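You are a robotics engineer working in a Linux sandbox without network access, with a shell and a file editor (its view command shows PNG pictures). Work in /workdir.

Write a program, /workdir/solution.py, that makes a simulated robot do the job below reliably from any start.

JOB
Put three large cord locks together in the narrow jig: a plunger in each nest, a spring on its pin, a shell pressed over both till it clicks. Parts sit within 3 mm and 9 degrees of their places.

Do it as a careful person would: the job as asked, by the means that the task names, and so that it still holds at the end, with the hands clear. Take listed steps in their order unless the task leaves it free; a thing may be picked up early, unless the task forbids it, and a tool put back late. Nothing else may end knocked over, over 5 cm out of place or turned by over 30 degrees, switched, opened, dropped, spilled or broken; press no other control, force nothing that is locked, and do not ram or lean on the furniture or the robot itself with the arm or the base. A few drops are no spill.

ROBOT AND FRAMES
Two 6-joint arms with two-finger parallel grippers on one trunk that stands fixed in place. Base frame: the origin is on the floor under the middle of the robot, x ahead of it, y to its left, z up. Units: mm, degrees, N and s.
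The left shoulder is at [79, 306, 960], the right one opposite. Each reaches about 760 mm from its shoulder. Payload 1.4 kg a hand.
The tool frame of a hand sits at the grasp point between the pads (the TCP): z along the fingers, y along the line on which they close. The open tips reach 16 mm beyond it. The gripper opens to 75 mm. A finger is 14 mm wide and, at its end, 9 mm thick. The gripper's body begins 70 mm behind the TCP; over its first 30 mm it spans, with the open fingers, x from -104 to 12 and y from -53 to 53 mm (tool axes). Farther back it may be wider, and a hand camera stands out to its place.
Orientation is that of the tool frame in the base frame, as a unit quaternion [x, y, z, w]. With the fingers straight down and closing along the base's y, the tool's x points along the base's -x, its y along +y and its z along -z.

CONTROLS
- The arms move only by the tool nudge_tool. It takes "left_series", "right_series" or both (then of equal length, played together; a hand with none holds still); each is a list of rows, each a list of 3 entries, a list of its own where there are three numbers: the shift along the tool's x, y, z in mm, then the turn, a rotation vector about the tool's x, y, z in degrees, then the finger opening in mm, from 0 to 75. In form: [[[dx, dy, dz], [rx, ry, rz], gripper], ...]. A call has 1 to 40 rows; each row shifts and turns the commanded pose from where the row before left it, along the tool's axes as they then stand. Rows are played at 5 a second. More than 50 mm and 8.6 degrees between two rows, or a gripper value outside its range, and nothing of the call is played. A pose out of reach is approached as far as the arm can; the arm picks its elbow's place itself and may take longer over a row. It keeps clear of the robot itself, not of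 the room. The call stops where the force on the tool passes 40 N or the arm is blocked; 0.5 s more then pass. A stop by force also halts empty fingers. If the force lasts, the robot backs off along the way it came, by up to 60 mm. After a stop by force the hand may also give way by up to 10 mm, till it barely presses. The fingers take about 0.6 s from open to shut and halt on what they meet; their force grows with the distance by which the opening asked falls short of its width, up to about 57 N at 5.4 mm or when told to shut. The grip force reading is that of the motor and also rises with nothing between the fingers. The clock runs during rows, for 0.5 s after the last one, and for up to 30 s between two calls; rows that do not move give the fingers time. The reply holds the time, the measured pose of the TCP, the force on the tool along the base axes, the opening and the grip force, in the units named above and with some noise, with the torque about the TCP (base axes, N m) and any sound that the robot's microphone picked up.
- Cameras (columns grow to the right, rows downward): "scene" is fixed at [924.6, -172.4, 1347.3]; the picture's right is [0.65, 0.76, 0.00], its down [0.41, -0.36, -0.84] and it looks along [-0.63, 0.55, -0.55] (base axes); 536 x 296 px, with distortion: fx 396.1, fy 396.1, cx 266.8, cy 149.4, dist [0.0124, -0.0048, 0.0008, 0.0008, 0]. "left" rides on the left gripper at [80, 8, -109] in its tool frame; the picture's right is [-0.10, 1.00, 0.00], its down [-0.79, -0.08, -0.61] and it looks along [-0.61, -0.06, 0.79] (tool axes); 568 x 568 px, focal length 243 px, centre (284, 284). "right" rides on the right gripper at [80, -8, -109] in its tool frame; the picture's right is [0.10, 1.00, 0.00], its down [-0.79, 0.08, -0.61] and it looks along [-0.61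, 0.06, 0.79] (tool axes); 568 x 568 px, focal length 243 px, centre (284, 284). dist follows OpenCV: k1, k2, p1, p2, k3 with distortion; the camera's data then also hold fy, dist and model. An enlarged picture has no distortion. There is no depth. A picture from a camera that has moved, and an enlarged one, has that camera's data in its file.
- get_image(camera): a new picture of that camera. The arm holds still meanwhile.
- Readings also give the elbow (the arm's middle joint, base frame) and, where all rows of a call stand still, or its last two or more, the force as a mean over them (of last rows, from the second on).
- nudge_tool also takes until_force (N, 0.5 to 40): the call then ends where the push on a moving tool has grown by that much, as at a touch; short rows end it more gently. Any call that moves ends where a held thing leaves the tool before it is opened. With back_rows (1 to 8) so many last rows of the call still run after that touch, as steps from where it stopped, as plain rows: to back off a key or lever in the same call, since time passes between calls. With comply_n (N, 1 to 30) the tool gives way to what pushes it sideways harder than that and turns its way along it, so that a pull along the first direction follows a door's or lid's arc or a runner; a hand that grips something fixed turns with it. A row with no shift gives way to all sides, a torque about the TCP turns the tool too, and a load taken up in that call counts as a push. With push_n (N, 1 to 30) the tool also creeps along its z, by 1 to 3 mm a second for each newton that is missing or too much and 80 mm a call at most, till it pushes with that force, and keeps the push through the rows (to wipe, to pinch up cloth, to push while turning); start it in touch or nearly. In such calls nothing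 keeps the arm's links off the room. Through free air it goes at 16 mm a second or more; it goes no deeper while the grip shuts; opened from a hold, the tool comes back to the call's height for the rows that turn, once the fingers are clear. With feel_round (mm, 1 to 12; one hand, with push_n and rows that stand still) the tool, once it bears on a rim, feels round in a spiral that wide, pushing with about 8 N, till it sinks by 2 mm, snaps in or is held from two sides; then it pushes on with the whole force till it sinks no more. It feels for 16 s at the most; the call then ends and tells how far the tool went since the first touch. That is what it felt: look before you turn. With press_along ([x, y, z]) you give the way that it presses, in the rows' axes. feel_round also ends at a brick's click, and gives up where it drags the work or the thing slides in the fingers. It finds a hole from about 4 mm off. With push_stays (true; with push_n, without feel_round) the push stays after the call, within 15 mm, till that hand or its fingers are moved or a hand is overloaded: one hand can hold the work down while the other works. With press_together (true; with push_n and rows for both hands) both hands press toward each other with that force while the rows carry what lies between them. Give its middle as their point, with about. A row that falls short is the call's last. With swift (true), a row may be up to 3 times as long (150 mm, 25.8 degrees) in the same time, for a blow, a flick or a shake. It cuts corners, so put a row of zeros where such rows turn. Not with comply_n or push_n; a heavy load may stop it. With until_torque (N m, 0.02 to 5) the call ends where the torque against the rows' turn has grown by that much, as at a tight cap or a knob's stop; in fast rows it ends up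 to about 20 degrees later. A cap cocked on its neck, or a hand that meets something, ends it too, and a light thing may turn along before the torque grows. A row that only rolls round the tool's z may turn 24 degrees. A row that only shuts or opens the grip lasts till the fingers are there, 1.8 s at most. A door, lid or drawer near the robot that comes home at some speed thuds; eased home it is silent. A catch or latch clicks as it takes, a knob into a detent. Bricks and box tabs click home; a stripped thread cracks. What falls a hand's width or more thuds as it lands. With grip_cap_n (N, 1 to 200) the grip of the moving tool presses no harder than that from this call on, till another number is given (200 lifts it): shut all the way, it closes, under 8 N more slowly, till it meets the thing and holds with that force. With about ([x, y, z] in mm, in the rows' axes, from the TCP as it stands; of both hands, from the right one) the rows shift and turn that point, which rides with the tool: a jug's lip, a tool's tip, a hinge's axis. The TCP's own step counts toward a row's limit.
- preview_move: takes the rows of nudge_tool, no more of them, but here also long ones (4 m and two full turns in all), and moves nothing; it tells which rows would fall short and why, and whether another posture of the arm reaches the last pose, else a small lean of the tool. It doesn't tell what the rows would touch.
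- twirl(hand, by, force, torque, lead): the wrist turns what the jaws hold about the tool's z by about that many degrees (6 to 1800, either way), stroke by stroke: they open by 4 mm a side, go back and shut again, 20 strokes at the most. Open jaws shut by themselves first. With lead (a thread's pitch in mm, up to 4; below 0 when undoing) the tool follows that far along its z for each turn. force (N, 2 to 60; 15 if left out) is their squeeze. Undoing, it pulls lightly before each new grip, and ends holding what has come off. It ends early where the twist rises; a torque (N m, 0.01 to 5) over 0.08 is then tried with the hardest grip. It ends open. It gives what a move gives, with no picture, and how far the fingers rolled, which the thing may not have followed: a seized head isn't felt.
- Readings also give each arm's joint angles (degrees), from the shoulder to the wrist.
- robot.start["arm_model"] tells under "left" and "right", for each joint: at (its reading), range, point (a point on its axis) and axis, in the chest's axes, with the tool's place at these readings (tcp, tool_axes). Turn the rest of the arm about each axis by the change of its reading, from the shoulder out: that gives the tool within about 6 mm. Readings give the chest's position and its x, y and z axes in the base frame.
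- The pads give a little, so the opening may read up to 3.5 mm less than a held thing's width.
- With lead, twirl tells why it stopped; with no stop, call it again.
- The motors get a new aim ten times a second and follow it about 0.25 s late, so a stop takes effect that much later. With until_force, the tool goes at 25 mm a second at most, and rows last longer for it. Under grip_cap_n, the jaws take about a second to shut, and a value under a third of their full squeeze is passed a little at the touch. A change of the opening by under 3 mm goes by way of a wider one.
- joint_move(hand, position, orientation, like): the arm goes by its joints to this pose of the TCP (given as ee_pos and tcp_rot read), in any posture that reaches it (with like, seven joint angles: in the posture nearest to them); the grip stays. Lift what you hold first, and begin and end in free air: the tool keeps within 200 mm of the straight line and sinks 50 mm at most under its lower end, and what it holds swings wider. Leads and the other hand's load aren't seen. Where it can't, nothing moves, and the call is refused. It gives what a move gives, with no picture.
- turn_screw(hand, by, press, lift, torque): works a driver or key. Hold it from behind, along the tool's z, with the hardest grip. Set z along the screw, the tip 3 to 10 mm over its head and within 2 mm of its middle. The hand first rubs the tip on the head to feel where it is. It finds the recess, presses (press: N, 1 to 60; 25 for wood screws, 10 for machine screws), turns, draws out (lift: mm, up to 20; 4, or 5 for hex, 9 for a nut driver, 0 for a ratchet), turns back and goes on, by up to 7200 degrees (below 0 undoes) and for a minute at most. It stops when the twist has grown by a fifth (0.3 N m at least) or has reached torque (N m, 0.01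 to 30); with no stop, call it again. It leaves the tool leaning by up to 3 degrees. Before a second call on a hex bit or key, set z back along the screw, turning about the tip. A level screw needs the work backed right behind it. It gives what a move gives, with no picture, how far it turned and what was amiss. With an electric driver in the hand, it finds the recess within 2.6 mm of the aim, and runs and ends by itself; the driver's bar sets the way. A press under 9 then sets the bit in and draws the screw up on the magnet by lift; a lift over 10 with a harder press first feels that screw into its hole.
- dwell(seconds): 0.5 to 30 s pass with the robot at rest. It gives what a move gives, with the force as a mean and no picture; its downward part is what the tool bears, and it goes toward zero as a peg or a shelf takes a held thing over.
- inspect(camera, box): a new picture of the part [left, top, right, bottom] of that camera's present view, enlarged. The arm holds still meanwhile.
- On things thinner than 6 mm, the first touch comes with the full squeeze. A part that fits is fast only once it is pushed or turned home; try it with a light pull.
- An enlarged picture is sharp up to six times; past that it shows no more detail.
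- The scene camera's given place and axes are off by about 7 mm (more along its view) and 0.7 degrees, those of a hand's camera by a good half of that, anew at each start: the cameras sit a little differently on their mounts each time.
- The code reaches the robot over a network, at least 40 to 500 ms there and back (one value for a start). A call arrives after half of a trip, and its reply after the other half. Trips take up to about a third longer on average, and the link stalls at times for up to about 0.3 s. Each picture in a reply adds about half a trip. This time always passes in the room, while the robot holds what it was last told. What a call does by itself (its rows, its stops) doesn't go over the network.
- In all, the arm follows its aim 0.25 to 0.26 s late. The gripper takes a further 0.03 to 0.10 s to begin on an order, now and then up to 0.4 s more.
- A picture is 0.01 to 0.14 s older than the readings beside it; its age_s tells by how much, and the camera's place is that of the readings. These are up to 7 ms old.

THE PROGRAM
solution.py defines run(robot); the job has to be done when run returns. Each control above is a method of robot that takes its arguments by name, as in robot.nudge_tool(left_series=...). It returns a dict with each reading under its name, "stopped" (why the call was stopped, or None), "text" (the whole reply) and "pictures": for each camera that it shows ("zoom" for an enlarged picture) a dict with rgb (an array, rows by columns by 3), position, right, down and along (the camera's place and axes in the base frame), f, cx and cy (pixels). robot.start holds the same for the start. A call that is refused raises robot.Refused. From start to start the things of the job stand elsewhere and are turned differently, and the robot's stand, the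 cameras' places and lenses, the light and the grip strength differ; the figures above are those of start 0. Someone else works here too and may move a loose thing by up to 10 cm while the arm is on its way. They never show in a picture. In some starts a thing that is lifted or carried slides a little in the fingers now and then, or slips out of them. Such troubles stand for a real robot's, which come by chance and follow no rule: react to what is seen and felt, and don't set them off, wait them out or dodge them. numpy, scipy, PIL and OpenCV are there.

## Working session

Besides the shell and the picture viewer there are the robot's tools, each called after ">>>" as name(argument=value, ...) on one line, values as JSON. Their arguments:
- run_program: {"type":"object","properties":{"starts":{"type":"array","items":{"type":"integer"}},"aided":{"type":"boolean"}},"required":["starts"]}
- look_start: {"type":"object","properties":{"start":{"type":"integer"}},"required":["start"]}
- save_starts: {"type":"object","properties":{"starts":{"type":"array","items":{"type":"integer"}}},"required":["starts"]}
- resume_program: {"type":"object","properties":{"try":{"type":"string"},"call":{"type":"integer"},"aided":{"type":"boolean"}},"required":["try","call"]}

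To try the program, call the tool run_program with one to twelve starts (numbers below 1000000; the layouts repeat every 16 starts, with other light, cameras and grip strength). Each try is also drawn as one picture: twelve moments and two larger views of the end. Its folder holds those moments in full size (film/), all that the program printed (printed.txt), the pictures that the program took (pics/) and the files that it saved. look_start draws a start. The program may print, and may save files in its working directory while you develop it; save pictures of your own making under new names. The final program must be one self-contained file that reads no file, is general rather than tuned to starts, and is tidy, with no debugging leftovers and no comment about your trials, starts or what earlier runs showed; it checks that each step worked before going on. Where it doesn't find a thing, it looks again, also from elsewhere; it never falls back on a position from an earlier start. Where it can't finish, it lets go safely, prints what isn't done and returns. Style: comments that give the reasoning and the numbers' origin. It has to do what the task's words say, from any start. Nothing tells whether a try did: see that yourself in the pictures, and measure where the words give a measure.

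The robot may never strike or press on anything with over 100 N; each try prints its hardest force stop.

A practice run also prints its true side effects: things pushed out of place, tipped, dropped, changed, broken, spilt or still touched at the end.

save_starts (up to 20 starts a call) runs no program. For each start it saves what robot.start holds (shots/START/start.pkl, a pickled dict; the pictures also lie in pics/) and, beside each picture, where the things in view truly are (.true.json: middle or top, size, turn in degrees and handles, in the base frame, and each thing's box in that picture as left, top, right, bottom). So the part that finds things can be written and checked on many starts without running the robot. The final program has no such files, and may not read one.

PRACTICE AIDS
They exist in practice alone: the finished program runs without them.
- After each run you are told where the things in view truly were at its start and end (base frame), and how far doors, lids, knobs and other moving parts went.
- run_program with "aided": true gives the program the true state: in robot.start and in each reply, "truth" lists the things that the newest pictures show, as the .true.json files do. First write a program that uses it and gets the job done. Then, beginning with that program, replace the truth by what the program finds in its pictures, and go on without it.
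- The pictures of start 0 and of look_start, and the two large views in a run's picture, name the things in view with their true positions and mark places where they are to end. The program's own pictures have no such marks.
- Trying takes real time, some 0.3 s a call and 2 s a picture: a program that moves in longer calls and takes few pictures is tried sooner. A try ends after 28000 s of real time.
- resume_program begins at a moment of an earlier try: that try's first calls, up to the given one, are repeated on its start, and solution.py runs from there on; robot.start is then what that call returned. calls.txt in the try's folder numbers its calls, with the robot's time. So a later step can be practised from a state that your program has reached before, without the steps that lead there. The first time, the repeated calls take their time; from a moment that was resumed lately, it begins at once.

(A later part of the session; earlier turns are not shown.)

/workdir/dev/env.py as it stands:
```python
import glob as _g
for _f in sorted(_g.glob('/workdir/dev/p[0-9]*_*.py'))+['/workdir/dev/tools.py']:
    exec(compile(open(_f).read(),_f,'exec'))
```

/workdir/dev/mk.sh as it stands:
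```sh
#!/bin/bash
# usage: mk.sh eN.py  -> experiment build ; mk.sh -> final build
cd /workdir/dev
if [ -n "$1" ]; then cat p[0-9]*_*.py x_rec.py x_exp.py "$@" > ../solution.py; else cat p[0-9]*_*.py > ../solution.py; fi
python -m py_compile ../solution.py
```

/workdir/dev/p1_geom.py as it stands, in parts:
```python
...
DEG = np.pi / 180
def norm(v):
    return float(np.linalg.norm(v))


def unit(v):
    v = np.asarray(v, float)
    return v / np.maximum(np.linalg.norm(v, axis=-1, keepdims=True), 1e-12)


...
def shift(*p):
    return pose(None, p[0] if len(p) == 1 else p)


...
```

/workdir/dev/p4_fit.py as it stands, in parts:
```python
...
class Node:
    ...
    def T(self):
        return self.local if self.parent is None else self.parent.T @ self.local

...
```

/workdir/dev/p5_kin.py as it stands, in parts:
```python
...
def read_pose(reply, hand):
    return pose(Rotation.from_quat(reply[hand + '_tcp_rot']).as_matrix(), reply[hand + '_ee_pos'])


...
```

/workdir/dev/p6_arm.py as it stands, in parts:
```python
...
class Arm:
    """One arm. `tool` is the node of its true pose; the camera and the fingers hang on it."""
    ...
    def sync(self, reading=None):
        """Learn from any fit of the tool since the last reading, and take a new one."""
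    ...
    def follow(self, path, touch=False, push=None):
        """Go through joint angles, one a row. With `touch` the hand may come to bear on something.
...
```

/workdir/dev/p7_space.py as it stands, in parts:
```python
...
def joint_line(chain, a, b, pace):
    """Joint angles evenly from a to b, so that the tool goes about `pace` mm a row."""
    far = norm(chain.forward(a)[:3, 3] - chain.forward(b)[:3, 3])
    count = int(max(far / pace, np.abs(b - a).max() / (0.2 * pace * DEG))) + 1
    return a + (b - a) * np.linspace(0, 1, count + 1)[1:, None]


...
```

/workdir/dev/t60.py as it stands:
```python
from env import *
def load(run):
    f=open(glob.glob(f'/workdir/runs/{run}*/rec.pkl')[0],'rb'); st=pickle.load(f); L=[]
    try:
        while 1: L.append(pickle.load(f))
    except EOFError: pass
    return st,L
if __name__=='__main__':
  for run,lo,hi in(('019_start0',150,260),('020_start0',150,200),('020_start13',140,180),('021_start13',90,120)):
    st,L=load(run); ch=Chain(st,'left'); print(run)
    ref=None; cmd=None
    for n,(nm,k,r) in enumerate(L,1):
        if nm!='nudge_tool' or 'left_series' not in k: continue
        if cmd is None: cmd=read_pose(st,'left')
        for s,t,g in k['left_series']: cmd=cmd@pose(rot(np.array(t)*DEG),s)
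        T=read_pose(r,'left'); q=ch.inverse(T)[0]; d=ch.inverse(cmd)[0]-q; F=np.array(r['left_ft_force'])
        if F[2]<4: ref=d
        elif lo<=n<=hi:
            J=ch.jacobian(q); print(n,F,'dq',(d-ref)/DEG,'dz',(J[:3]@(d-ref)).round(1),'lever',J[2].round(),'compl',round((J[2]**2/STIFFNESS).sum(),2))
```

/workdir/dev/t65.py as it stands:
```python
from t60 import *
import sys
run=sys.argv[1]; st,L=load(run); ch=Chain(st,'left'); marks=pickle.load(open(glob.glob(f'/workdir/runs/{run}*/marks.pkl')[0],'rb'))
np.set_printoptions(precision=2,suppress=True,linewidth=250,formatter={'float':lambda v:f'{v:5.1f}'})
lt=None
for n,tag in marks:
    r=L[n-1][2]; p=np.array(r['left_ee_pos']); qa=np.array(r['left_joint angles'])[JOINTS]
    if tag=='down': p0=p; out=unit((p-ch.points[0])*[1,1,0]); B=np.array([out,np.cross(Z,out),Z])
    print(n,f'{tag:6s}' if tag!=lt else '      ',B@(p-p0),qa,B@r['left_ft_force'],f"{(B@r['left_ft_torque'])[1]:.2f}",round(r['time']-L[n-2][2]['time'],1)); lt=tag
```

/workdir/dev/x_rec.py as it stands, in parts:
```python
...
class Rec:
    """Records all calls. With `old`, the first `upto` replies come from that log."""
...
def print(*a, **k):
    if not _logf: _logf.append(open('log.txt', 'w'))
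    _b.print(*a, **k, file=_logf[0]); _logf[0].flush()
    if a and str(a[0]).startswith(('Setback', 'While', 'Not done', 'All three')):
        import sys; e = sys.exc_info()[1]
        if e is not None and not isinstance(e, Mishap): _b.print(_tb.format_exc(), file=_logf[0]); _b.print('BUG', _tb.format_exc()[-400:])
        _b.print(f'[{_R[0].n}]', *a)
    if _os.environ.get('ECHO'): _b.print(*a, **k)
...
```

```bash
cd /workdir/dev; OMP_NUM_THREADS=1 python t65.py 023_start8 | tail -n +108 | sed 's/  */ /g'
```

```text
111 down [ 0.0 0.0 0.0] [ 10.0 30.3 84.6 46.0 85.7 -10.0] [ 0.6 -0.3 2.4] 0.08 1.2
112 zero [ 0.3 0.1 -0.1] [ 9.9 30.3 84.6 45.9 85.7 -10.0] [ 0.3 -1.3 2.3] 0.04 0.7
113 [ 0.2 0.0 -0.2] [ 9.9 30.3 84.6 45.9 85.7 -10.0] [ 0.1 -0.5 1.4] 0.10 0.8
114 [ 0.2 0.0 -0.3] [ 9.9 30.3 84.6 45.9 85.7 -10.0] [ 0.0 -0.8 2.1] 0.09 0.7
115 [ 0.1 0.1 -0.3] [ 9.9 30.3 84.6 45.9 85.7 -10.0] [ -0.3 -0.4 2.8] 0.04 0.8
116 [ 0.1 0.1 -0.4] [ 9.9 30.3 84.6 45.9 85.7 -10.0] [ 0.3 -0.9 2.2] 0.07 0.7
117 [ 0.1 0.1 -0.5] [ 9.9 30.3 84.7 45.9 85.7 -10.0] [ -0.5 -0.9 2.7] 0.05 0.8
118 dwell [ -0.0 0.2 -0.8] [ 9.9 30.3 84.7 45.9 85.7 -10.0] [ -1.5 -0.4 1.6] 0.06 3.5
119 [ -0.1 0.2 -1.1] [ 9.9 30.3 84.7 45.9 85.7 -10.0] [ -0.8 0.4 1.2] 0.04 3.6
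120 out [ -0.1 0.2 -1.1] [ 9.9 30.3 84.7 45.9 85.7 -10.0] [ -0.8 -0.8 1.3] 0.05 0.7
121 [ -0.1 -0.3 -1.2] [ 10.0 30.4 84.7 45.9 85.7 -10.0] [ -2.6 0.5 -0.2] 0.05 0.8
122 [ -0.0 -0.3 -1.2] [ 10.0 30.4 84.7 45.9 85.7 -10.0] [ -3.9 0.6 0.9] 0.08 0.7
123 [ 0.2 -0.3 -1.8] [ 10.0 30.5 84.6 45.9 85.7 -10.0] [ -7.6 -0.3 -0.4] 0.04 0.8
124 [ 0.3 -0.3 -1.7] [ 10.0 30.5 84.6 45.9 85.7 -10.0] [ -6.9 -0.8 -1.2] 0.07 0.7
125 [ 2.2 -0.6 -0.9] [ 10.0 30.7 84.1 45.9 85.7 -10.0] [ -6.5 -0.7 -1.1] 0.01 0.8
126 [ 2.3 -0.6 -0.8] [ 10.0 30.7 84.1 45.9 85.7 -10.0] [ -6.1 -1.0 -0.4] 0.06 0.8
127 [ 2.3 -0.6 -0.8] [ 10.0 30.7 84.1 45.9 85.7 -10.0] [ -7.3 -0.3 -1.6] 0.03 0.7
128 [ 2.4 -0.6 -0.8] [ 10.0 30.7 84.1 45.9 85.7 -10.0] [ -5.8 0.2 -1.8] 0.05 0.7
129 [ 3.6 -0.9 -0.5] [ 10.1 30.9 83.8 45.9 85.8 -10.0] [ -7.5 -0.1 -1.6] 0.00 0.8
130 [ 3.7 -0.6 -0.5] [ 10.0 30.9 83.8 45.9 85.8 -10.0] [ -6.7 0.2 -1.0] -0.03 0.8
131 [ 4.8 -0.2 -0.5] [ 10.0 31.0 83.6 45.9 85.7 -10.0] [ -7.6 -0.1 -0.8] 0.00 0.7
132 [ 4.9 -0.2 -0.5] [ 10.0 31.0 83.6 45.9 85.8 -10.0] [ -7.1 0.5 -0.7] -0.01 0.8
133 [ 6.0 -0.2 -0.5] [ 10.0 31.2 83.3 45.9 85.7 -10.0] [ -7.6 0.8 -1.1] -0.05 0.7
134 in [ 6.1 -0.2 -0.5] [ 10.0 31.2 83.3 45.9 85.8 -10.0] [ -7.3 -0.6 -0.9] 0.01 0.8
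135 [ 6.0 -0.7 -0.4] [ 10.0 31.2 83.3 45.9 85.8 -10.0] [ -1.2 0.2 0.3] -0.02 0.7
136 [ 6.0 -0.7 -0.4] [ 10.0 31.2 83.3 45.9 85.8 -10.0] [ -0.1 0.3 0.4] -0.04 0.8
137 [ 4.5 -0.6 -1.7] [ 10.0 31.2 83.6 45.9 85.8 -10.0] [ 3.0 -0.5 1.6] -0.01 0.7
138 [ 4.4 -0.4 -1.6] [ 10.0 31.2 83.6 45.9 85.8 -10.0] [ 2.9 -0.2 0.4] 0.01 0.8
139 [ 4.4 -0.4 -1.6] [ 10.0 31.2 83.6 45.9 85.8 -10.0] [ 3.0 -0.1 0.5] 0.00 0.7
140 [ 4.4 -0.3 -1.6] [ 10.0 31.2 83.6 45.9 85.8 -10.0] [ 3.6 -0.3 1.2] 0.00 0.8
141 [ 3.4 -0.8 -2.5] [ 10.1 31.1 83.8 45.9 85.8 -10.0] [ 4.9 -0.2 0.3] 0.04 0.7
142 [ 3.4 -0.8 -2.6] [ 10.1 31.1 83.8 45.9 85.8 -10.0] [ 6.0 0.7 1.8] -0.00 0.8
143 [ 3.0 -0.6 -2.8] [ 10.0 31.1 83.9 45.9 85.8 -10.0] [ 6.3 -0.6 1.7] 0.07 0.7
144 [ 2.1 -0.4 -3.5] [ 10.0 31.1 84.1 45.9 85.8 -10.0] [ 8.0 0.1 0.4] 0.02 0.8
145 [ 2.1 -0.3 -3.5] [ 10.0 31.1 84.1 45.9 85.8 -10.0] [ 7.6 -0.1 -0.8] 0.07 0.8
146 [ 0.4 -0.3 -3.7] [ 10.0 30.9 84.4 45.9 85.8 -10.0] [ 8.5 0.8 0.0] 0.08 0.7
147 [ 0.0 -0.7 -4.2] [ 10.0 30.8 84.6 45.8 85.8 -10.0] [ 6.9 -1.9 0.1] 0.05 0.8
148 zdn [ 0.0 -0.7 -4.2] [ 10.0 30.8 84.6 45.8 85.8 -10.0] [ 6.5 0.1 -0.7] 0.05 0.7
149 [ 0.0 -0.7 -4.2] [ 10.0 30.8 84.6 45.8 85.8 -10.0] [ 7.1 0.4 0.1] 0.09 0.8
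150 [ 0.2 -1.1 -4.6] [ 10.1 30.8 84.7 45.7 85.8 -10.0] [ 5.9 0.4 1.2] 0.08 0.7
151 [ 0.2 -1.1 -4.6] [ 10.1 30.8 84.7 45.7 85.8 -10.0] [ 6.3 -0.6 0.2] 0.04 0.8
152 [ 0.2 -1.0 -4.6] [ 10.1 30.8 84.7 45.7 85.8 -10.0] [ 5.9 0.4 1.4] 0.07 0.7
153 [ -0.6 -0.7 -6.3] [ 10.0 30.8 85.1 45.4 85.8 -10.0] [ 7.2 0.4 1.0] 0.07 0.8
154 [ -0.4 -0.7 -6.3] [ 10.0 30.8 85.1 45.3 85.8 -10.0] [ 6.2 1.0 0.7] 0.06 0.7
155 [ -0.3 -1.0 -6.5] [ 10.1 30.8 85.2 45.2 85.8 -10.0] [ 6.9 0.7 0.4] 0.05 0.8
156 [ -0.2 -1.2 -6.5] [ 10.1 30.8 85.2 45.2 85.8 -10.0] [ 4.9 -0.1 0.8] 0.07 0.7
157 [ -0.3 -1.2 -6.5] [ 10.1 30.8 85.2 45.2 85.8 -10.0] [ 4.8 -0.1 0.9] 0.04 0.8
158 wig [ -0.4 -1.3 -6.1] [ 10.1 30.7 85.3 45.1 85.8 -10.0] [ 3.3 0.2 1.3] 0.09 1.3
159 [ -0.0 -1.4 -6.2] [ 10.1 30.7 85.3 45.1 85.8 -10.0] [ 3.5 0.9 1.5] 0.08 1.4
160 [ -0.3 -1.0 -6.0] [ 10.1 30.6 85.4 45.0 85.8 -10.0] [ 2.3 0.6 1.8] 0.08 1.3
161 [ -0.5 -1.1 -6.1] [ 10.1 30.6 85.5 45.0 85.8 -10.0] [ 3.0 -0.2 1.1] 0.06 1.4
162 [ -0.0 -0.9 -5.2] [ 10.1 30.6 85.3 45.1 85.8 -10.0] [ 1.8 -0.3 1.3] 0.02 1.3
163 [ -0.1 -1.4 -5.2] [ 10.2 30.6 85.3 45.1 85.8 -10.0] [ 1.2 -0.1 1.8] 0.07 1.4
164 [ -0.9 -1.4 -5.6] [ 10.2 30.5 85.4 45.1 85.8 -10.0] [ 2.7 0.3 0.8] 0.04 1.4
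165 [ -1.0 -1.0 -5.3] [ 10.1 30.5 85.4 45.1 85.8 -10.0] [ 3.8 0.8 1.1] 0.07 1.3
166 wigp [ -0.5 -1.6 -4.2] [ 10.2 30.3 85.5 45.0 85.8 -10.0] [ -0.5 0.1 2.0] 0.05 1.8
167 [ -1.0 -0.7 -4.0] [ 10.1 30.3 85.4 45.2 85.8 -10.0] [ -1.3 0.3 1.2] 0.05 1.7
168 [ -1.2 -1.0 -3.8] [ 10.1 30.2 85.5 45.2 85.8 -10.0] [ 1.1 0.2 2.3] 0.05 1.7
169 [ -1.1 -1.7 -4.0] [ 10.2 30.2 85.6 45.1 85.8 -10.0] [ 0.4 0.5 2.2] 0.07 1.8
170 [ -1.5 -1.5 -4.3] [ 10.2 30.2 85.7 45.1 85.8 -10.0] [ 2.1 -0.2 1.6] 0.08 1.8
171 [ -1.5 -1.8 -4.4] [ 10.2 30.1 85.8 45.0 85.8 -10.0] [ 1.1 -0.6 1.3] 0.06 1.7
172 [ -1.2 -1.8 -4.0] [ 10.2 30.2 85.7 45.0 85.8 -10.0] [ 0.4 0.4 2.1] 0.06 1.8
173 [ -2.5 -1.6 -5.0] [ 10.2 30.1 86.0 44.9 85.8 -10.0] [ 2.3 0.9 1.5] 0.05 1.8
174 big [ -1.9 -1.9 -2.6] [ 10.2 29.9 85.8 45.1 85.8 -10.0] [ -0.2 0.2 1.9] 0.07 1.9
175 [ -2.2 -1.7 -2.9] [ 10.2 29.9 85.9 45.0 85.8 -10.0] [ -1.2 0.7 1.8] 0.10 1.9
176 [ -2.6 -1.5 -3.0] [ 10.2 29.8 86.0 45.0 85.8 -10.0] [ 0.9 -1.1 2.3] 0.07 2.0
177 [ -2.7 -1.3 -3.2] [ 10.2 29.8 86.1 44.9 85.8 -10.0] [ -0.3 0.6 2.9] 0.05 2.0
178 [ -3.3 -1.0 -3.3] [ 10.1 29.6 86.3 44.9 85.8 -10.0] [ -0.8 -0.1 2.6] 0.07 1.9
179 [ -2.8 -1.2 -2.8] [ 10.1 29.7 86.1 45.0 85.8 -10.0] [ -0.7 -0.1 2.4] 0.04 2.0
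180 [ -3.3 -1.0 -2.6] [ 10.1 29.6 86.3 45.0 85.8 -10.0] [ -0.8 -0.0 2.8] 0.05 1.9
181 [ -3.1 -1.1 -2.9] [ 10.1 29.6 86.2 44.9 85.8 -10.0] [ 0.6 0.0 2.4] 0.04 2.0
182 slow [ -3.3 -0.9 -2.7] [ 10.1 29.6 86.2 45.0 85.8 -10.0] [ 1.3 -0.2 2.8] 0.06 2.5
183 [ -3.0 -0.8 -1.5] [ 10.1 29.6 85.9 45.2 85.8 -10.0] [ 0.2 0.9 2.7] 0.07 2.6
184 [ -3.3 -1.1 -2.3] [ 10.1 29.6 86.1 45.1 85.8 -10.0] [ -0.4 0.1 1.5] 0.07 2.6
185 [ -2.9 -1.2 -1.9] [ 10.1 29.6 86.0 45.2 85.8 -10.0] [ -0.6 -0.2 2.2] 0.08 2.5
186 [ -2.5 -1.2 -1.0] [ 10.2 29.7 85.8 45.3 85.9 -10.0] [ 0.6 -0.2 2.2] 0.06 2.6
187 [ -3.3 -1.5 -1.9] [ 10.2 29.6 86.0 45.2 85.9 -10.0] [ 1.5 0.1 2.4] 0.03 2.6
188 [ -2.5 -1.2 -0.9] [ 10.2 29.7 85.7 45.3 85.9 -10.0] [ -0.6 -0.1 2.0] 0.06 2.5
189 [ -2.8 -1.1 -1.0] [ 10.1 29.7 85.8 45.4 85.9 -10.0] [ 0.8 -0.1 2.8] 0.07 2.6
190 fast [ -3.2 -1.1 -0.9] [ 10.2 29.6 85.7 45.5 85.9 -10.0] [ 0.1 0.1 2.8] 0.08 1.5
191 [ -3.4 -2.2 -1.3] [ 10.3 29.6 85.9 45.4 85.9 -10.0] [ -2.3 -0.1 1.2] 0.05 1.5
192 [ -3.6 -1.8 -0.8] [ 10.2 29.5 85.9 45.5 85.9 -10.0] [ 0.4 -0.5 2.0] 0.09 1.6
193 [ -3.6 -1.5 0.2] [ 10.2 29.5 85.8 45.6 85.9 -10.0] [ 0.5 -0.3 2.7] 0.05 1.5
194 [ -3.2 -1.8 0.0] [ 10.2 29.6 85.7 45.6 85.9 -10.0] [ 0.1 0.4 2.2] 0.05 1.6
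195 [ -3.8 -1.2 -0.8] [ 10.1 29.5 85.9 45.5 85.9 -10.0] [ 0.3 -0.0 2.2] 0.05 1.6
196 [ -3.5 -1.5 -0.4] [ 10.2 29.5 85.8 45.5 85.9 -10.0] [ -0.6 0.8 1.6] 0.05 1.5
197 [ -3.0 -2.0 0.1] [ 10.2 29.6 85.7 45.6 85.9 -9.9] [ 0.6 0.1 2.4] 0.07 1.6
198 diag [ -3.2 -1.6 -0.8] [ 10.2 29.5 85.9 45.4 85.9 -10.0] [ -2.9 0.4 1.9] 0.06 1.7
199 [ -3.7 -0.9 -1.5] [ 10.1 29.6 85.9 45.5 85.9 -10.0] [ -5.4 -0.1 0.0] 0.09 1.8
200 [ -3.2 -1.3 -0.8] [ 10.2 29.5 85.9 45.4 85.9 -10.0] [ -1.8 0.1 1.0] 0.09 1.7
201 [ -3.5 -0.9 -1.9] [ 10.1 29.6 85.9 45.4 85.9 -10.0] [ -4.9 1.0 1.2] 0.07 1.8
202 [ -3.6 -0.4 -0.7] [ 10.1 29.5 86.0 45.4 85.9 -10.0] [ -2.5 0.9 1.6] 0.03 1.7
203 [ -4.1 -0.6 -2.7] [ 10.1 29.4 86.5 44.9 85.9 -10.1] [ 2.6 0.2 2.2] 0.09 1.8
204 [ -4.1 0.1 -1.4] [ 9.9 29.2 86.6 44.9 85.9 -10.1] [ -3.0 0.3 0.5] 0.10 1.7
205 [ -4.5 0.1 -1.7] [ 9.9 29.2 86.5 45.0 85.9 -10.1] [ -6.4 -0.1 -0.8] 0.07 1.8
206 pitch [ -4.3 0.0 -1.7] [ 9.9 29.2 86.5 44.9 85.9 -10.1] [ -5.8 0.0 -0.2] 0.09 0.7
207 [ -1.3 0.5 -1.4] [ 9.9 29.7 85.9 44.9 85.8 -10.1] [ -6.7 -0.1 -1.6] -0.05 0.8
208 [ -1.2 0.5 -1.4] [ 9.9 29.7 85.9 45.0 85.8 -10.1] [ -6.8 -0.0 -0.5] -0.02 0.7
209 [ -1.2 0.5 -1.4] [ 9.9 29.7 85.9 45.0 85.8 -10.1] [ -6.4 -0.6 -1.7] -0.04 0.8
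210 [ 0.4 0.6 -1.2] [ 9.9 30.2 85.1 45.4 85.8 -10.1] [ -7.3 0.1 -2.0] -0.05 0.7
211 [ 0.1 0.5 -1.2] [ 9.9 30.2 85.1 45.5 85.8 -10.1] [ -7.1 0.7 -1.4] -0.06 0.8
212 [ 0.1 0.5 -1.2] [ 9.9 30.2 85.0 45.5 85.8 -10.1] [ -6.4 -1.0 -1.4] -0.07 0.8
213 [ 0.4 -0.7 -0.9] [ 10.1 30.6 84.3 46.2 85.9 -10.1] [ -7.3 -0.0 -0.3] -0.04 0.8
214 [ 0.2 -0.5 -0.7] [ 10.1 30.7 84.1 46.5 85.9 -10.1] [ -7.0 0.5 -0.4] -0.06 0.7
215 [ 0.2 -0.6 -0.7] [ 10.1 30.7 84.1 46.5 85.9 -10.1] [ -7.0 0.2 -0.4] -0.06 0.8
216 [ 0.3 -0.6 -0.7] [ 10.1 30.7 84.0 46.5 85.9 -10.1] [ -6.2 0.6 -1.1] -0.06 0.7
217 [ 0.2 -0.5 -0.4] [ 10.1 31.0 83.4 47.2 86.0 -10.1] [ -7.6 0.9 -0.8] -0.09 0.8
```

```bash
cd /workdir/dev; cat ws.py; python ws.py 022_start8 102 105 131 134 211 214
```

```text
import sys,glob,cv2,numpy as np
run=glob.glob(f'/workdir/runs/{sys.argv[1]}*')[0]; fs=sorted(glob.glob(run+'/w*.jpg'))
want=[int(x) for x in sys.argv[2:]]
if len(want)==1 and want[0]<0: fs=fs[want[0]:]
else: fs=[f for f in fs if int(f[-8:-4]) in want]
ims=[cv2.resize(cv2.imread(f),(760,380),interpolation=cv2.INTER_AREA) for f in fs]
if len(ims)%2: ims.append(ims[0]*0)
cv2.imwrite('/workdir/pics/m.png',np.vstack([np.hstack(ims[i:i+2]) for i in range(0,len(ims),2)]))
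```

View /workdir/pics/m.png

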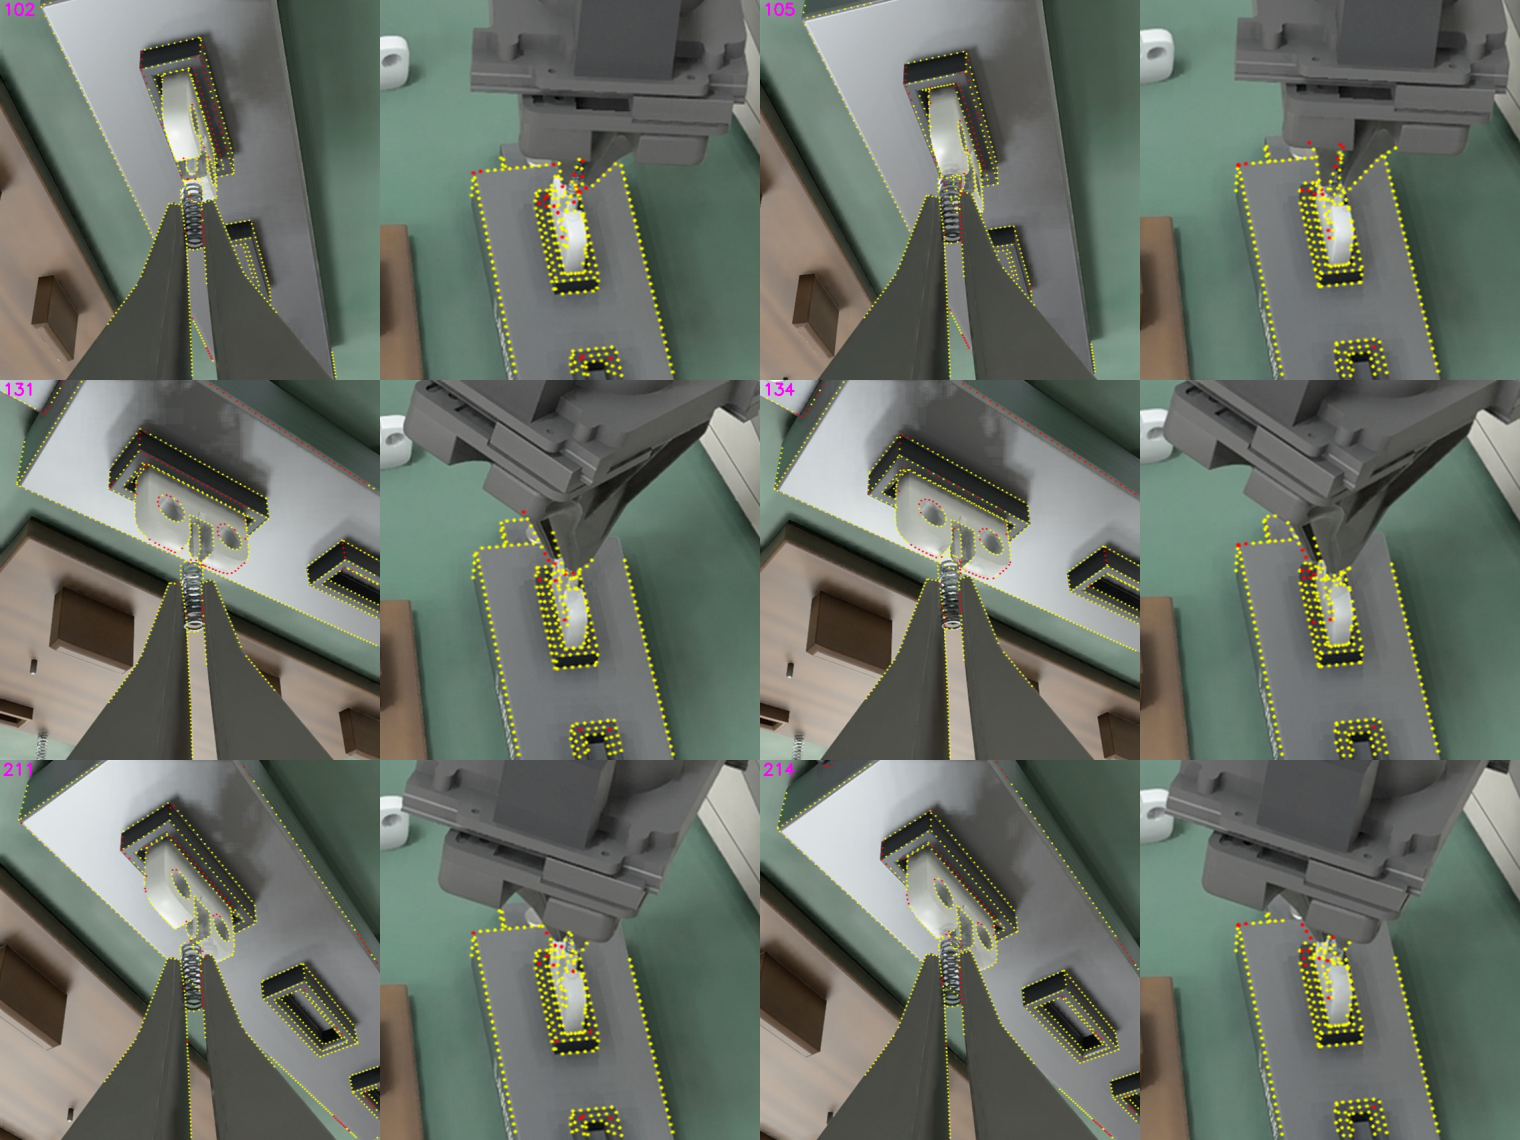

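```bash
cd /workdir/dev; cat > t66.py <<'E'
from env import *
import sys
run=sys.argv[1]; lo,hi=int(sys.argv[2]),int(sys.argv[3]); name=sys.argv[4]
st,L=pickle.load(open(f'slim_{run}.pkl','rb'))
tcp=None
for n,(nm,k,r) in enumerate(L,1):
    if nm=='nudge_tool': hand='left' if 'left_series' in k else 'right'; tcp=np.array(r[hand+'_ee_pos']); F=r[hand+'_ft_force']; w=r[hand+'_width']
    if lo<=n<=hi and nm=='inspect' and k['camera']!='scene':
        for t in r.get('truth',[]):
            if name in t['name'] and norm(np.array(t['centre'])-tcp)<45: print(n,tcp,F[2],w,{a:b for a,b in t.items() if a not in('name',)})
E
OMP_NUM_THREADS=1 python t66.py 022_start8 70 340 spring | cut -c1-200; OMP_NUM_THREADS=1 python t66.py 022_start8 84 100 plunger | cut -c1-200
```

```text
75 [311.7  -0.8 779.4] 2.3 17.0 {'centre': [316.0, 4.0, 748.0], 'size': [5.0, 5.0, 17.0], 'yaw': -157.0, 'tilt': 0, 'foot_top_z': [740.0, 757.0]}
78 [313.6  -0.4 768.4] 4.1 17.0 {'centre': [316.0, 4.0, 748.0], 'size': [5.0, 5.0, 17.0], 'yaw': -157.0, 'tilt': 0, 'foot_top_z': [740.0, 757.0]}
82 [313.6   0.6 790.4] -3.7 4.5 {'centre': [315.0, 4.0, 770.0], 'size': [5.0, 5.0, 17.0], 'yaw': -158.0, 'tilt': 1, 'foot_top_z': [761.0, 778.0]}
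86 [500.  158.2 825. ] -0.1 4.5 {'centre': [500.0, 160.0, 808.0], 'size': [5.0, 5.0, 17.0], 'yaw': -151.0, 'tilt': 3, 'foot_top_z': [799.0, 816.0]}
89 [501.  150.5 813.2] 2.1 4.5 {'centre': [501.0, 152.0, 796.0], 'size': [5.0, 5.0, 17.0], 'yaw': -152.0, 'tilt': 3, 'foot_top_z': [787.0, 805.0]}
92 [501.7 153.2 811.1] 0.4 4.5 {'centre': [501.0, 154.0, 794.0], 'size': [5.0, 5.0, 17.0], 'yaw': -152.0, 'tilt': 5, 'foot_top_z': [785.0, 802.0]}
95 [500.1 157.4 808.8] 0.2 4.5 {'centre': [499.0, 158.0, 791.0], 'size': [5.0, 5.0, 17.0], 'yaw': -152.0, 'tilt': 4, 'foot_top_z': [783.0, 800.0]}
98 [500.4 157.2 810.6] 0.7 4.5 {'centre': [500.0, 157.0, 793.0], 'size': [5.0, 5.0, 17.0], 'yaw': -152.0, 'tilt': 2, 'foot_top_z': [785.0, 802.0]}
101 [501.8 157.  812.6] 2.7 4.5 {'centre': [501.0, 156.0, 795.0], 'size': [5.0, 5.0, 17.0], 'yaw': -152.0, 'tilt': 2, 'foot_top_z': [787.0, 804.0]}
104 [499.6 157.5 804.7] 5.9 4.5 {'centre': [499.0, 157.0, 789.0], 'size': [5.0, 5.0, 17.0], 'yaw': -152.0, 'tilt': 5, 'foot_top_z': [780.0, 798.0]}
107 [501.8 157.2 810.8] 2.0 4.5 {'centre': [501.0, 156.0, 795.0], 'size': [5.0, 5.0, 17.0], 'yaw': -153.0, 'tilt': 5, 'foot_top_z': [786.0, 803.0]}
110 [497.8 157.7 804.4] 8.3 4.5 {'centre': [498.0, 157.0, 789.0], 'size': [5.0, 5.0, 17.0], 'yaw': -152.0, 'tilt': 4, 'foot_top_z': [780.0, 798.0]}
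114 [500.4 157.4 832.4] -3.6 4.5 {'centre': [500.0, 156.0, 816.0], 'size': [5.0, 5.0, 17.0], 'yaw': -152.0, 'tilt': 3, 'foot_top_z': [807.0, 824.0]}
118 [501.8 156.6 824.1] -0.1 4.5 {'centre': [499.0, 156.0, 808.0], 'size': [5.0, 5.0, 17.0], 'yaw': 168.0, 'tilt': 4, 'foot_top_z': [800.0, 817.0]}
121 [505.  156.4 810.1] 1.9 4.5 {'centre': [503.0, 155.0, 795.0], 'size': [5.0, 5.0, 17.0], 'yaw': 168.0, 'tilt': 2, 'foot_top_z': [786.0, 803.0]}
124 [502.  157.2 807.2] 1.4 4.5 {'centre': [499.0, 156.0, 791.0], 'size': [5.0, 5.0, 17.0], 'yaw': 168.0, 'tilt': 2, 'foot_top_z': [782.0, 800.0]}
127 [502.2 153.8 808.9] 2.0 4.5 {'centre': [500.0, 154.0, 793.0], 'size': [5.0, 5.0, 17.0], 'yaw': 167.0, 'tilt': 0, 'foot_top_z': [785.0, 802.0]}
130 [502.6 154.  809.3] 1.9 4.5 {'centre': [501.0, 156.0, 793.0], 'size': [5.0, 5.0, 17.0], 'yaw': 168.0, 'tilt': 3, 'foot_top_z': [785.0, 802.0]}
133 [501.9 153.9 804.8] 9.8 4.5 {'centre': [500.0, 155.0, 790.0], 'size': [5.0, 5.0, 17.0], 'yaw': 168.0, 'tilt': 6, 'foot_top_z': [782.0, 799.0]}
136 [501.8 157.3 806.1] -0.2 4.5 {'centre': [499.0, 156.0, 791.0], 'size': [5.0, 5.0, 17.0], 'yaw': 167.0, 'tilt': 3, 'foot_top_z': [782.0, 799.0]}
139 [505.8 156.7 811.8] 2.4 4.5 {'centre': [503.0, 155.0, 797.0], 'size': [5.0, 5.0, 17.0], 'yaw': 167.0, 'tilt': 2, 'foot_top_z': [789.0, 806.0]}
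142 [503.7 153.7 811.1] 1.5 4.5 {'centre': [502.0, 154.0, 797.0], 'size': [5.0, 5.0, 17.0], 'yaw': 167.0, 'tilt': 2, 'foot_top_z': [788.0, 805.0]}
145 [501.5 155.  807.7] 1.6 4.5 {'centre': [500.0, 155.0, 793.0], 'size': [5.0, 5.0, 17.0], 'yaw': 167.0, 'tilt': 3, 'foot_top_z': [784.0, 802.0]}
148 [502.8 153.7 808.4] 2.8 4.5 {'centre': [501.0, 154.0, 794.0], 'size': [5.0, 5.0, 17.0], 'yaw': 167.0, 'tilt': 5, 'foot_top_z': [785.0, 802.0]}
151 [501.6 152.3 803.8] 9.5 4.5 {'centre': [500.0, 154.0, 790.0], 'size': [5.0, 5.0, 17.0], 'yaw': 168.0, 'tilt': 9, 'foot_top_z': [781.0, 799.0]}
154 [502.6 156.6 807.1] 0.8 4.5 {'centre': [500.0, 156.0, 792.0], 'size': [5.0, 5.0, 17.0], 'yaw': 168.0, 'tilt': 9, 'foot_top_z': [784.0, 801.0]}
158 [501.3 157.8 835.3] -2.6 4.5 {'centre': [498.0, 157.0, 820.0], 'size': [5.0, 5.0, 17.0], 'yaw': 168.0, 'tilt': 9, 'foot_top_z': [811.0, 829.0]}
162 [278.9 -10.2 782. ] 3.0 4.5 {'centre': [281.0, -7.0, 764.0], 'size': [5.0, 5.0, 17.0], 'yaw': -159.0, 'tilt': 6, 'foot_top_z': [755.0, 773.0]}
165 [282.7  -8.7 769.9] 2.6 4.5 {'centre': [284.0, -5.0, 752.0], 'size': [5.0, 5.0, 17.0], 'yaw': -157.0, 'tilt': 9, 'foot_top_z': [743.0, 761.0]}
172 [282.3  -8.4 791. ] -3.4 13.3 {'centre': [283.0, -3.0, 748.0], 'size': [5.0, 5.0, 17.0], 'yaw': -158.0, 'tilt': 0, 'foot_top_z': [740.0, 757.0]}
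181 [282.1  -7.7 780.4] 3.3 17.5 {'centre': [283.0, -3.0, 748.0], 'size': [5.0, 5.0, 17.0], 'yaw': -158.0, 'tilt': 0, 'foot_top_z': [740.0, 757.0]}
184 [279.5  -8.4 768.4] 3.2 17.5 {'centre': [283.0, -3.0, 748.0], 'size': [5.0, 5.0, 17.0], 'yaw': -158.0, 'tilt': 0, 'foot_top_z': [740.0, 757.0]}
188 [278.8  -7.3 790.1] -4.3 4.5 {'centre': [282.0, -2.0, 769.0], 'size': [5.0, 5.0, 17.0], 'yaw': -158.0, 'tilt': 1, 'foot_top_z': [761.0, 778.0]}
192 [501.9 156.4 821.9] 0.7 4.5 {'centre': [501.0, 158.0, 805.0], 'size': [5.0, 5.0, 17.0], 'yaw': -172.0, 'tilt': 4, 'foot_top_z': [797.0, 814.0]}
195 [502.5 151.  812.8] 1.8 4.5 {'centre': [502.0, 153.0, 796.0], 'size': [5.0, 5.0, 17.0], 'yaw': -174.0, 'tilt': 5, 'foot_top_z': [787.0, 805.0]}
198 [502.6 154.8 811.1] 2.7 4.5 {'centre': [501.0, 155.0, 794.0], 'size': [5.0, 5.0, 17.0], 'yaw': -173.0, 'tilt': 5, 'foot_top_z': [786.0, 803.0]}
201 [502.3 156.8 811.3] 2.5 4.5 {'centre': [501.0, 157.0, 795.0], 'size': [5.0, 5.0, 17.0], 'yaw': -173.0, 'tilt': 5, 'foot_top_z': [786.0, 803.0]}
204 [501.7 156.1 806. ] 9.1 4.5 {'centre': [500.0, 157.0, 791.0], 'size': [5.0, 5.0, 17.0], 'yaw': -173.0, 'tilt': 5, 'foot_top_z': [782.0, 799.0]}
207 [501.1 156.7 809.6] 1.4 4.5 {'centre': [500.0, 156.0, 794.0], 'size': [5.0, 5.0, 17.0], 'yaw': -173.0, 'tilt': 1, 'foot_top_z': [786.0, 803.0]}
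210 [501.5 155.6 810.9] 2.9 4.5 {'centre': [501.0, 157.0, 795.0], 'size': [5.0, 5.0, 17.0], 'yaw': -173.0, 'tilt': 3, 'foot_top_z': [787.0, 804.0]}
213 [501.4 157.3 805.6] 6.6 4.5 {'centre': [500.0, 157.0, 791.0], 'size': [5.0, 5.0, 17.0], 'yaw': -173.0, 'tilt': 2, 'foot_top_z': [782.0, 799.0]}
216 [502.1 157.  810.2] 1.5 4.5 {'centre': [501.0, 157.0, 794.0], 'size': [5.0, 5.0, 17.0], 'yaw': -173.0, 'tilt': 2, 'foot_top_z': [786.0, 803.0]}
219 [501.4 155.8 809.6] 2.5 4.5 {'centre': [500.0, 157.0, 794.0], 'size': [5.0, 5.0, 17.0], 'yaw': -173.0, 'tilt': 2, 'foot_top_z': [786.0, 803.0]}
222 [501.7 155.4 804.3] 7.8 4.5 {'centre': [501.0, 157.0, 790.0], 'size': [5.0, 5.0, 17.0], 'yaw': -173.0, 'tilt': 2, 'foot_top_z': [782.0, 799.0]}
225 [502.8 158.2 809.6] 2.5 4.5 {'centre': [501.0, 157.0, 795.0], 'size': [5.0, 5.0, 17.0], 'yaw': -173.0, 'tilt': 2, 'foot_top_z': [787.0, 804.0]}
228 [501.  157.7 804. ] 8.7 4.5 {'centre': [500.0, 158.0, 790.0], 'size': [5.0, 5.0, 17.0], 'yaw': -173.0, 'tilt': 2, 'foot_top_z': [782.0, 799.0]}
231 [501.7 158.  809.4] 3.1 4.5 {'centre': [500.0, 156.0, 796.0], 'size': [5.0, 5.0, 17.0], 'yaw': -173.0, 'tilt': 3, 'foot_top_z': [787.0, 804.0]}
235 [501.3 158.1 833.9] -3.8 4.5 {'centre': [499.0, 157.0, 819.0], 'size': [5.0, 5.0, 17.0], 'yaw': -173.0, 'tilt': 3, 'foot_top_z': [811.0, 828.0]}
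239 [501.  154.1 823.7] 1.8 4.5 {'centre': [501.0, 156.0, 809.0], 'size': [5.0, 5.0, 17.0], 'yaw': -155.0, 'tilt': 3, 'foot_top_z': [800.0, 818.0]}
242 [501.5 152.9 809.6] 2.6 4.5 {'centre': [501.0, 155.0, 795.0], 'size': [5.0, 5.0, 17.0], 'yaw': -155.0, 'tilt': 5, 'foot_top_z': [786.0, 804.0]}
245 [500.6 156.2 806.7] 0.1 4.5 {'centre': [500.0, 156.0, 792.0], 'size': [5.0, 5.0, 17.0], 'yaw': -154.0, 'tilt': 3, 'foot_top_z': [783.0, 800.0]}
248 [501.9 156.2 808.4] 1.8 4.5 {'centre': [501.0, 155.0, 794.0], 'size': [5.0, 5.0, 17.0], 'yaw': -154.0, 'tilt': 3, 'foot_top_z': [785.0, 803.0]}
251 [499.9 156.8 803.4] 9.9 4.6 {'centre': [500.0, 155.0, 791.0], 'size': [5.0, 5.0, 17.0], 'yaw': -154.0, 'tilt': 3, 'foot_top_z': [782.0, 799.0]}
254 [501.6 157.3 808.2] 2.1 4.5 {'centre': [502.0, 155.0, 795.0], 'size': [5.0, 5.0, 17.0], 'yaw': -154.0, 'tilt': 4, 'foot_top_z': [786.0, 803.0]}
257 [500.1 154.9 802.9] 7.9 4.5 {'centre': [501.0, 155.0, 791.0], 'size': [5.0, 5.0, 17.0], 'yaw': -154.0, 'tilt': 3, 'foot_top_z': [782.0, 799.0]}
261 [500.7 154.7 830. ] -2.7 4.5 {'centre': [501.0, 155.0, 816.0], 'size': [5.0, 5.0, 17.0], 'yaw': -154.0, 'tilt': 3, 'foot_top_z': [807.0, 825.0]}
265 [270.9 151.1 780.3] 2.6 4.5 {'centre': [271.0, 152.0, 766.0], 'size': [5.0, 5.0, 17.0], 'yaw': -170.0, 'tilt': 3, 'foot_top_z': [758.0, 775.0]}
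268 [271.8 151.  765.8] 2.7 4.5 {'centre': [272.0, 154.0, 752.0], 'size': [5.0, 5.0, 17.0], 'yaw': -170.0, 'tilt': 6, 'foot_top_z': [743.0, 761.0]}
275 [271.  151.5 789.8] -3.4 13.4 {'centre': [271.0, 155.0, 748.0], 'size': [5.0, 5.0, 17.0], 'yaw': -170.0, 'tilt': 0, 'foot_top_z': [740.0, 757.0]}
284 [271.  154.5 777.4] 2.8 17.4 {'centre': [271.0, 155.0, 748.0], 'size': [5.0, 5.0, 17.0], 'yaw': -170.0, 'tilt': 0, 'foot_top_z': [740.0, 757.0]}
287 [270.5 152.3 767.5] 3.1 17.4 {'centre': [271.0, 155.0, 748.0], 'size': [5.0, 5.0, 17.0], 'yaw': -170.0, 'tilt': 0, 'foot_top_z': [740.0, 757.0]}
290 [269.9 154.  766.1] 3.1 17.4 {'centre': [271.0, 155.0, 748.0], 'size': [5.0, 5.0, 17.0], 'yaw': -170.0, 'tilt': 0, 'foot_top_z': [740.0, 757.0]}
294 [269.5 154.7 788.7] -4.3 4.3 {'centre': [269.0, 155.0, 771.0], 'size': [5.0, 5.0, 17.0], 'yaw': -170.0, 'tilt': 0, 'foot_top_z': [762.0, 779.0]}
298 [502.3 159.7 824.6] 0.6 4.3 {'centre': [501.0, 160.0, 807.0], 'size': [5.0, 5.0, 17.0], 'yaw': -175.0, 'tilt': 3, 'foot_top_z': [798.0, 816.0]}
301 [503.4 157.6 810.6] 3.0 4.3 {'centre': [502.0, 155.0, 794.0], 'size': [5.0, 5.0, 17.0], 'yaw': -175.0, 'tilt': 3, 'foot_top_z': [785.0, 803.0]}
304 [502.5 155.7 810.2] 1.8 4.3 {'centre': [502.0, 156.0, 793.0], 'size': [5.0, 5.0, 17.0], 'yaw': -175.0, 'tilt': 2, 'foot_top_z': [785.0, 802.0]}
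308 [501.5 155.9 834.2] -2.4 4.3 {'centre': [500.0, 156.0, 816.0], 'size': [5.0, 5.0, 17.0], 'yaw': -176.0, 'tilt': 2, 'foot_top_z': [808.0, 825.0]}
312 [499.9 154.3 826.3] -1.3 4.3 {'centre': [502.0, 155.0, 808.0], 'size': [5.0, 5.0, 17.0], 'yaw': -125.0, 'tilt': 3, 'foot_top_z': [799.0, 817.0]}
315 [498.6 154.3 811.1] 2.7 4.3 {'centre': [502.0, 155.0, 794.0], 'size': [5.0, 5.0, 17.0], 'yaw': -125.0, 'tilt': 4, 'foot_top_z': [785.0, 803.0]}
318 [498.8 155.1 812. ] 2.3 4.3 {'centre': [502.0, 155.0, 795.0], 'size': [5.0, 5.0, 17.0], 'yaw': -126.0, 'tilt': 5, 'foot_top_z': [786.0, 803.0]}
321 [501.8 153.9 810.3] 1.0 4.3 {'centre': [505.0, 154.0, 793.0], 'size': [5.0, 5.0, 17.0], 'yaw': -126.0, 'tilt': 2, 'foot_top_z': [784.0, 801.0]}
324 [498.6 154.8 810.6] 3.1 4.3 {'centre': [501.0, 155.0, 793.0], 'size': [5.0, 5.0, 17.0], 'yaw': -126.0, 'tilt': 2, 'foot_top_z': [785.0, 802.0]}
327 [496.7 157.9 805.7] 9.6 4.3 {'centre': [500.0, 157.0, 790.0], 'size': [5.0, 5.0, 17.0], 'yaw': -126.0, 'tilt': 3, 'foot_top_z': [782.0, 799.0]}
330 [498.2 157.7 810.5] 1.9 4.3 {'centre': [501.0, 157.0, 795.0], 'size': [5.0, 5.0, 17.0], 'yaw': -126.0, 'tilt': 4, 'foot_top_z': [786.0, 803.0]}
333 [497.9 158.  810. ] 2.7 4.3 {'centre': [501.0, 156.0, 794.0], 'size': [5.0, 5.0, 17.0], 'yaw': -126.0, 'tilt': 6, 'foot_top_z': [786.0, 803.0]}
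336 [497.4 157.4 809.1] 1.6 4.3 {'centre': [501.0, 156.0, 793.0], 'size': [5.0, 5.0, 17.0], 'yaw': -126.0, 'tilt': 8, 'foot_top_z': [785.0, 802.0]}
340 [497.4 157.1 835.6] -4.5 4.3 {'centre': [500.0, 156.0, 818.0], 'size': [5.0, 5.0, 17.0], 'yaw': -126.0, 'tilt': 8, 'foot_top_z': [810.0, 827.0]}
89 [501.  150.5 813.2] 2.1 4.5 {'centre': [501.0, 157.0, 770.0], 'size': [31.0, 6.0, 24.0], 'yaw': -45.0, 'tilt': 0, 'foot_top_z': [758.0, 782.0]}
92 [501.7 153.2 811.1] 0.4 4.5 {'centre': [501.0, 157.0, 770.0], 'size': [31.0, 6.0, 24.0], 'yaw': -45.0, 'tilt': 0, 'foot_top_z': [758.0, 782.0]}
95 [500.1 157.4 808.8] 0.2 4.5 {'centre': [501.0, 157.0, 770.0], 'size': [31.0, 6.0, 24.0], 'yaw': -45.0, 'tilt': 0, 'foot_top_z': [758.0, 782.0]}
98 [500.4 157.2 810.6] 0.7 4.5 {'centre': [501.0, 157.0, 770.0], 'size': [31.0, 6.0, 24.0], 'yaw': -45.0, 'tilt': 0, 'foot_top_z': [758.0, 782.0]}
```

```bash
cd /workdir/dev; cat > e22.py <<'E'
def run(robot):
    R = _R[0] = Rec(robot); arm = Arm(R, 'left'); ch = arm.chain; marks = []
    def go(deg):
        arm.follow(joint_line(ch, arm.q, np.array(deg) * DEG, 25))
    def rows(tag, moves, n=1, **kw):
        for _ in range(n):
            Rm = state['R']
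            rs = [[(Rm.T @ np.array(m[:3], float)).tolist(), (Rm.T @ np.array(m[3:] or [0, 0, 0], float)).tolist(), 40] for m in moves]
            r = R.nudge_tool(left_series=rs, **kw)
            if tag: marks.append((R.n, tag))
    def jm(tag, T):
        try:
            r = R.joint_move(hand='left', position=T[:3, 3].tolist(), orientation=Rotation.from_matrix(T[:3, :3]).as_quat().tolist())
            if tag: marks.append((R.n, tag))
            if not state.get('told'): print(r['text']); state['told'] = 1
        except R.Refused as e: print('refused', e)
    state = {}
    for posture in ([10, 52, 44, 52, 85, -10], [10, 30, 85, 45, 85, -10]):
        go(posture)
        state['R'] = arm.read[:3, :3]; T = arm.read
        out = unit((arm.read[:3, 3] - ch.points[0]) * [1, 1, 0]); side = np.cross(Z, out); O = [0, 0, 0]
        def v(a): return list(a)
        rows('down', [v(-4 * Z), v(-4 * Z), O])
        for _ in range(8): jm(None, shift(0, 0, 15) @ T); jm('jm', T)
        for k in range(10): jm('jmout', shift(0.3 * (k + 1) * out) @ T)
        for k in range(8): jm('jmside', shift(3 * out + 0.3 * (k + 1) * side) @ T)
        rows('zero', [O], 2)
        rows('tiny', [v(0.01 * Z)], 5)
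        for _ in range(8): rows(None, [v(15 * Z)]); rows('uf', [v(-15 * Z)], until_force=30)
        rows('roll', [O + v(3 * T[:3, 2]), O + v(-3 * T[:3, 2]), O], 8)
        rows('side', [v(10 * side), O, v(-10 * side), O], 10)
        rows('side3', [v(0.3 * side)], 14)
        r = R.nudge_tool(left_series=[[O, O, 40]]); arm.sync(read_pose(r, 'left')); arm.rest = arm.q
    _pk.dump(marks, open('marks.pkl', 'wb'))
E
./mk.sh e22.py
```

```text
(no output)
```

>>> run_program(starts=[8])

```text
start 8: the program ran to its end; ended at 172 s after 184 calls; force stops 0; side effects: none; picture: runs/024_start8/film.png
truly, at the start (base frame, mm): large lock plunger middle [542.0, 24.0, 761.0], turned -58.0 degrees; large lock spring middle [316.0, 4.0, 748.0], turned -157.0 degrees; large lock plunger middle [621.0, -148.0, 752.0], turned -105.0 degrees; large lock plunger middle [395.0, 184.0, 752.0], turned 48.0 degrees; large lock shell middle [354.0, 122.0, 754.0], turned 153.0 degrees; large lock shell middle [618.0, -66.0, 754.0], turned -66.0 degrees; large lock shell middle [409.0, -73.0, 754.0], turned 113.0 degrees; buckle socket half middle [206.0, 258.0, 746.0], turned -43.0 degrees; buckle prong half middle [140.0, 191.0, 746.0], turned -53.0 degrees; lock parts board middle [473.0, 12.0, 756.0], turned -49.0 degrees; leaflet middle [679.0, 263.0, 873.0], turned -31.0 degrees
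truly, at the end (base frame, mm): large lock plunger middle [542.0, 24.0, 761.0], turned -58.0 degrees; large lock spring middle [316.0, 4.0, 748.0], turned -157.0 degrees; large lock plunger middle [621.0, -148.0, 752.0], turned -105.0 degrees; large lock plunger middle [395.0, 184.0, 752.0], turned 48.0 degrees; large lock shell middle [354.0, 122.0, 754.0], turned 153.0 degrees; large lock shell middle [618.0, -66.0, 754.0], turned -66.0 degrees; large lock shell middle [409.0, -73.0, 754.0], turned 113.0 degrees; leaflet middle [679.0, 263.0, 873.0], turned -31.0 degrees; lock parts board middle [473.0, 12.0, 756.0], turned -49.0 degrees; buckle socket half middle [206.0, 258.0, 746.0], turned -43.0 degrees; buckle prong half middle [140.0, 191.0, 746.0], turned -53.0 degrees; buckle socket half middle [141.0, 324.0, 746.0], turned -37.0 degrees; leaflet middle [342.0, 590.0, 873.0], turned -45.0 degrees
```

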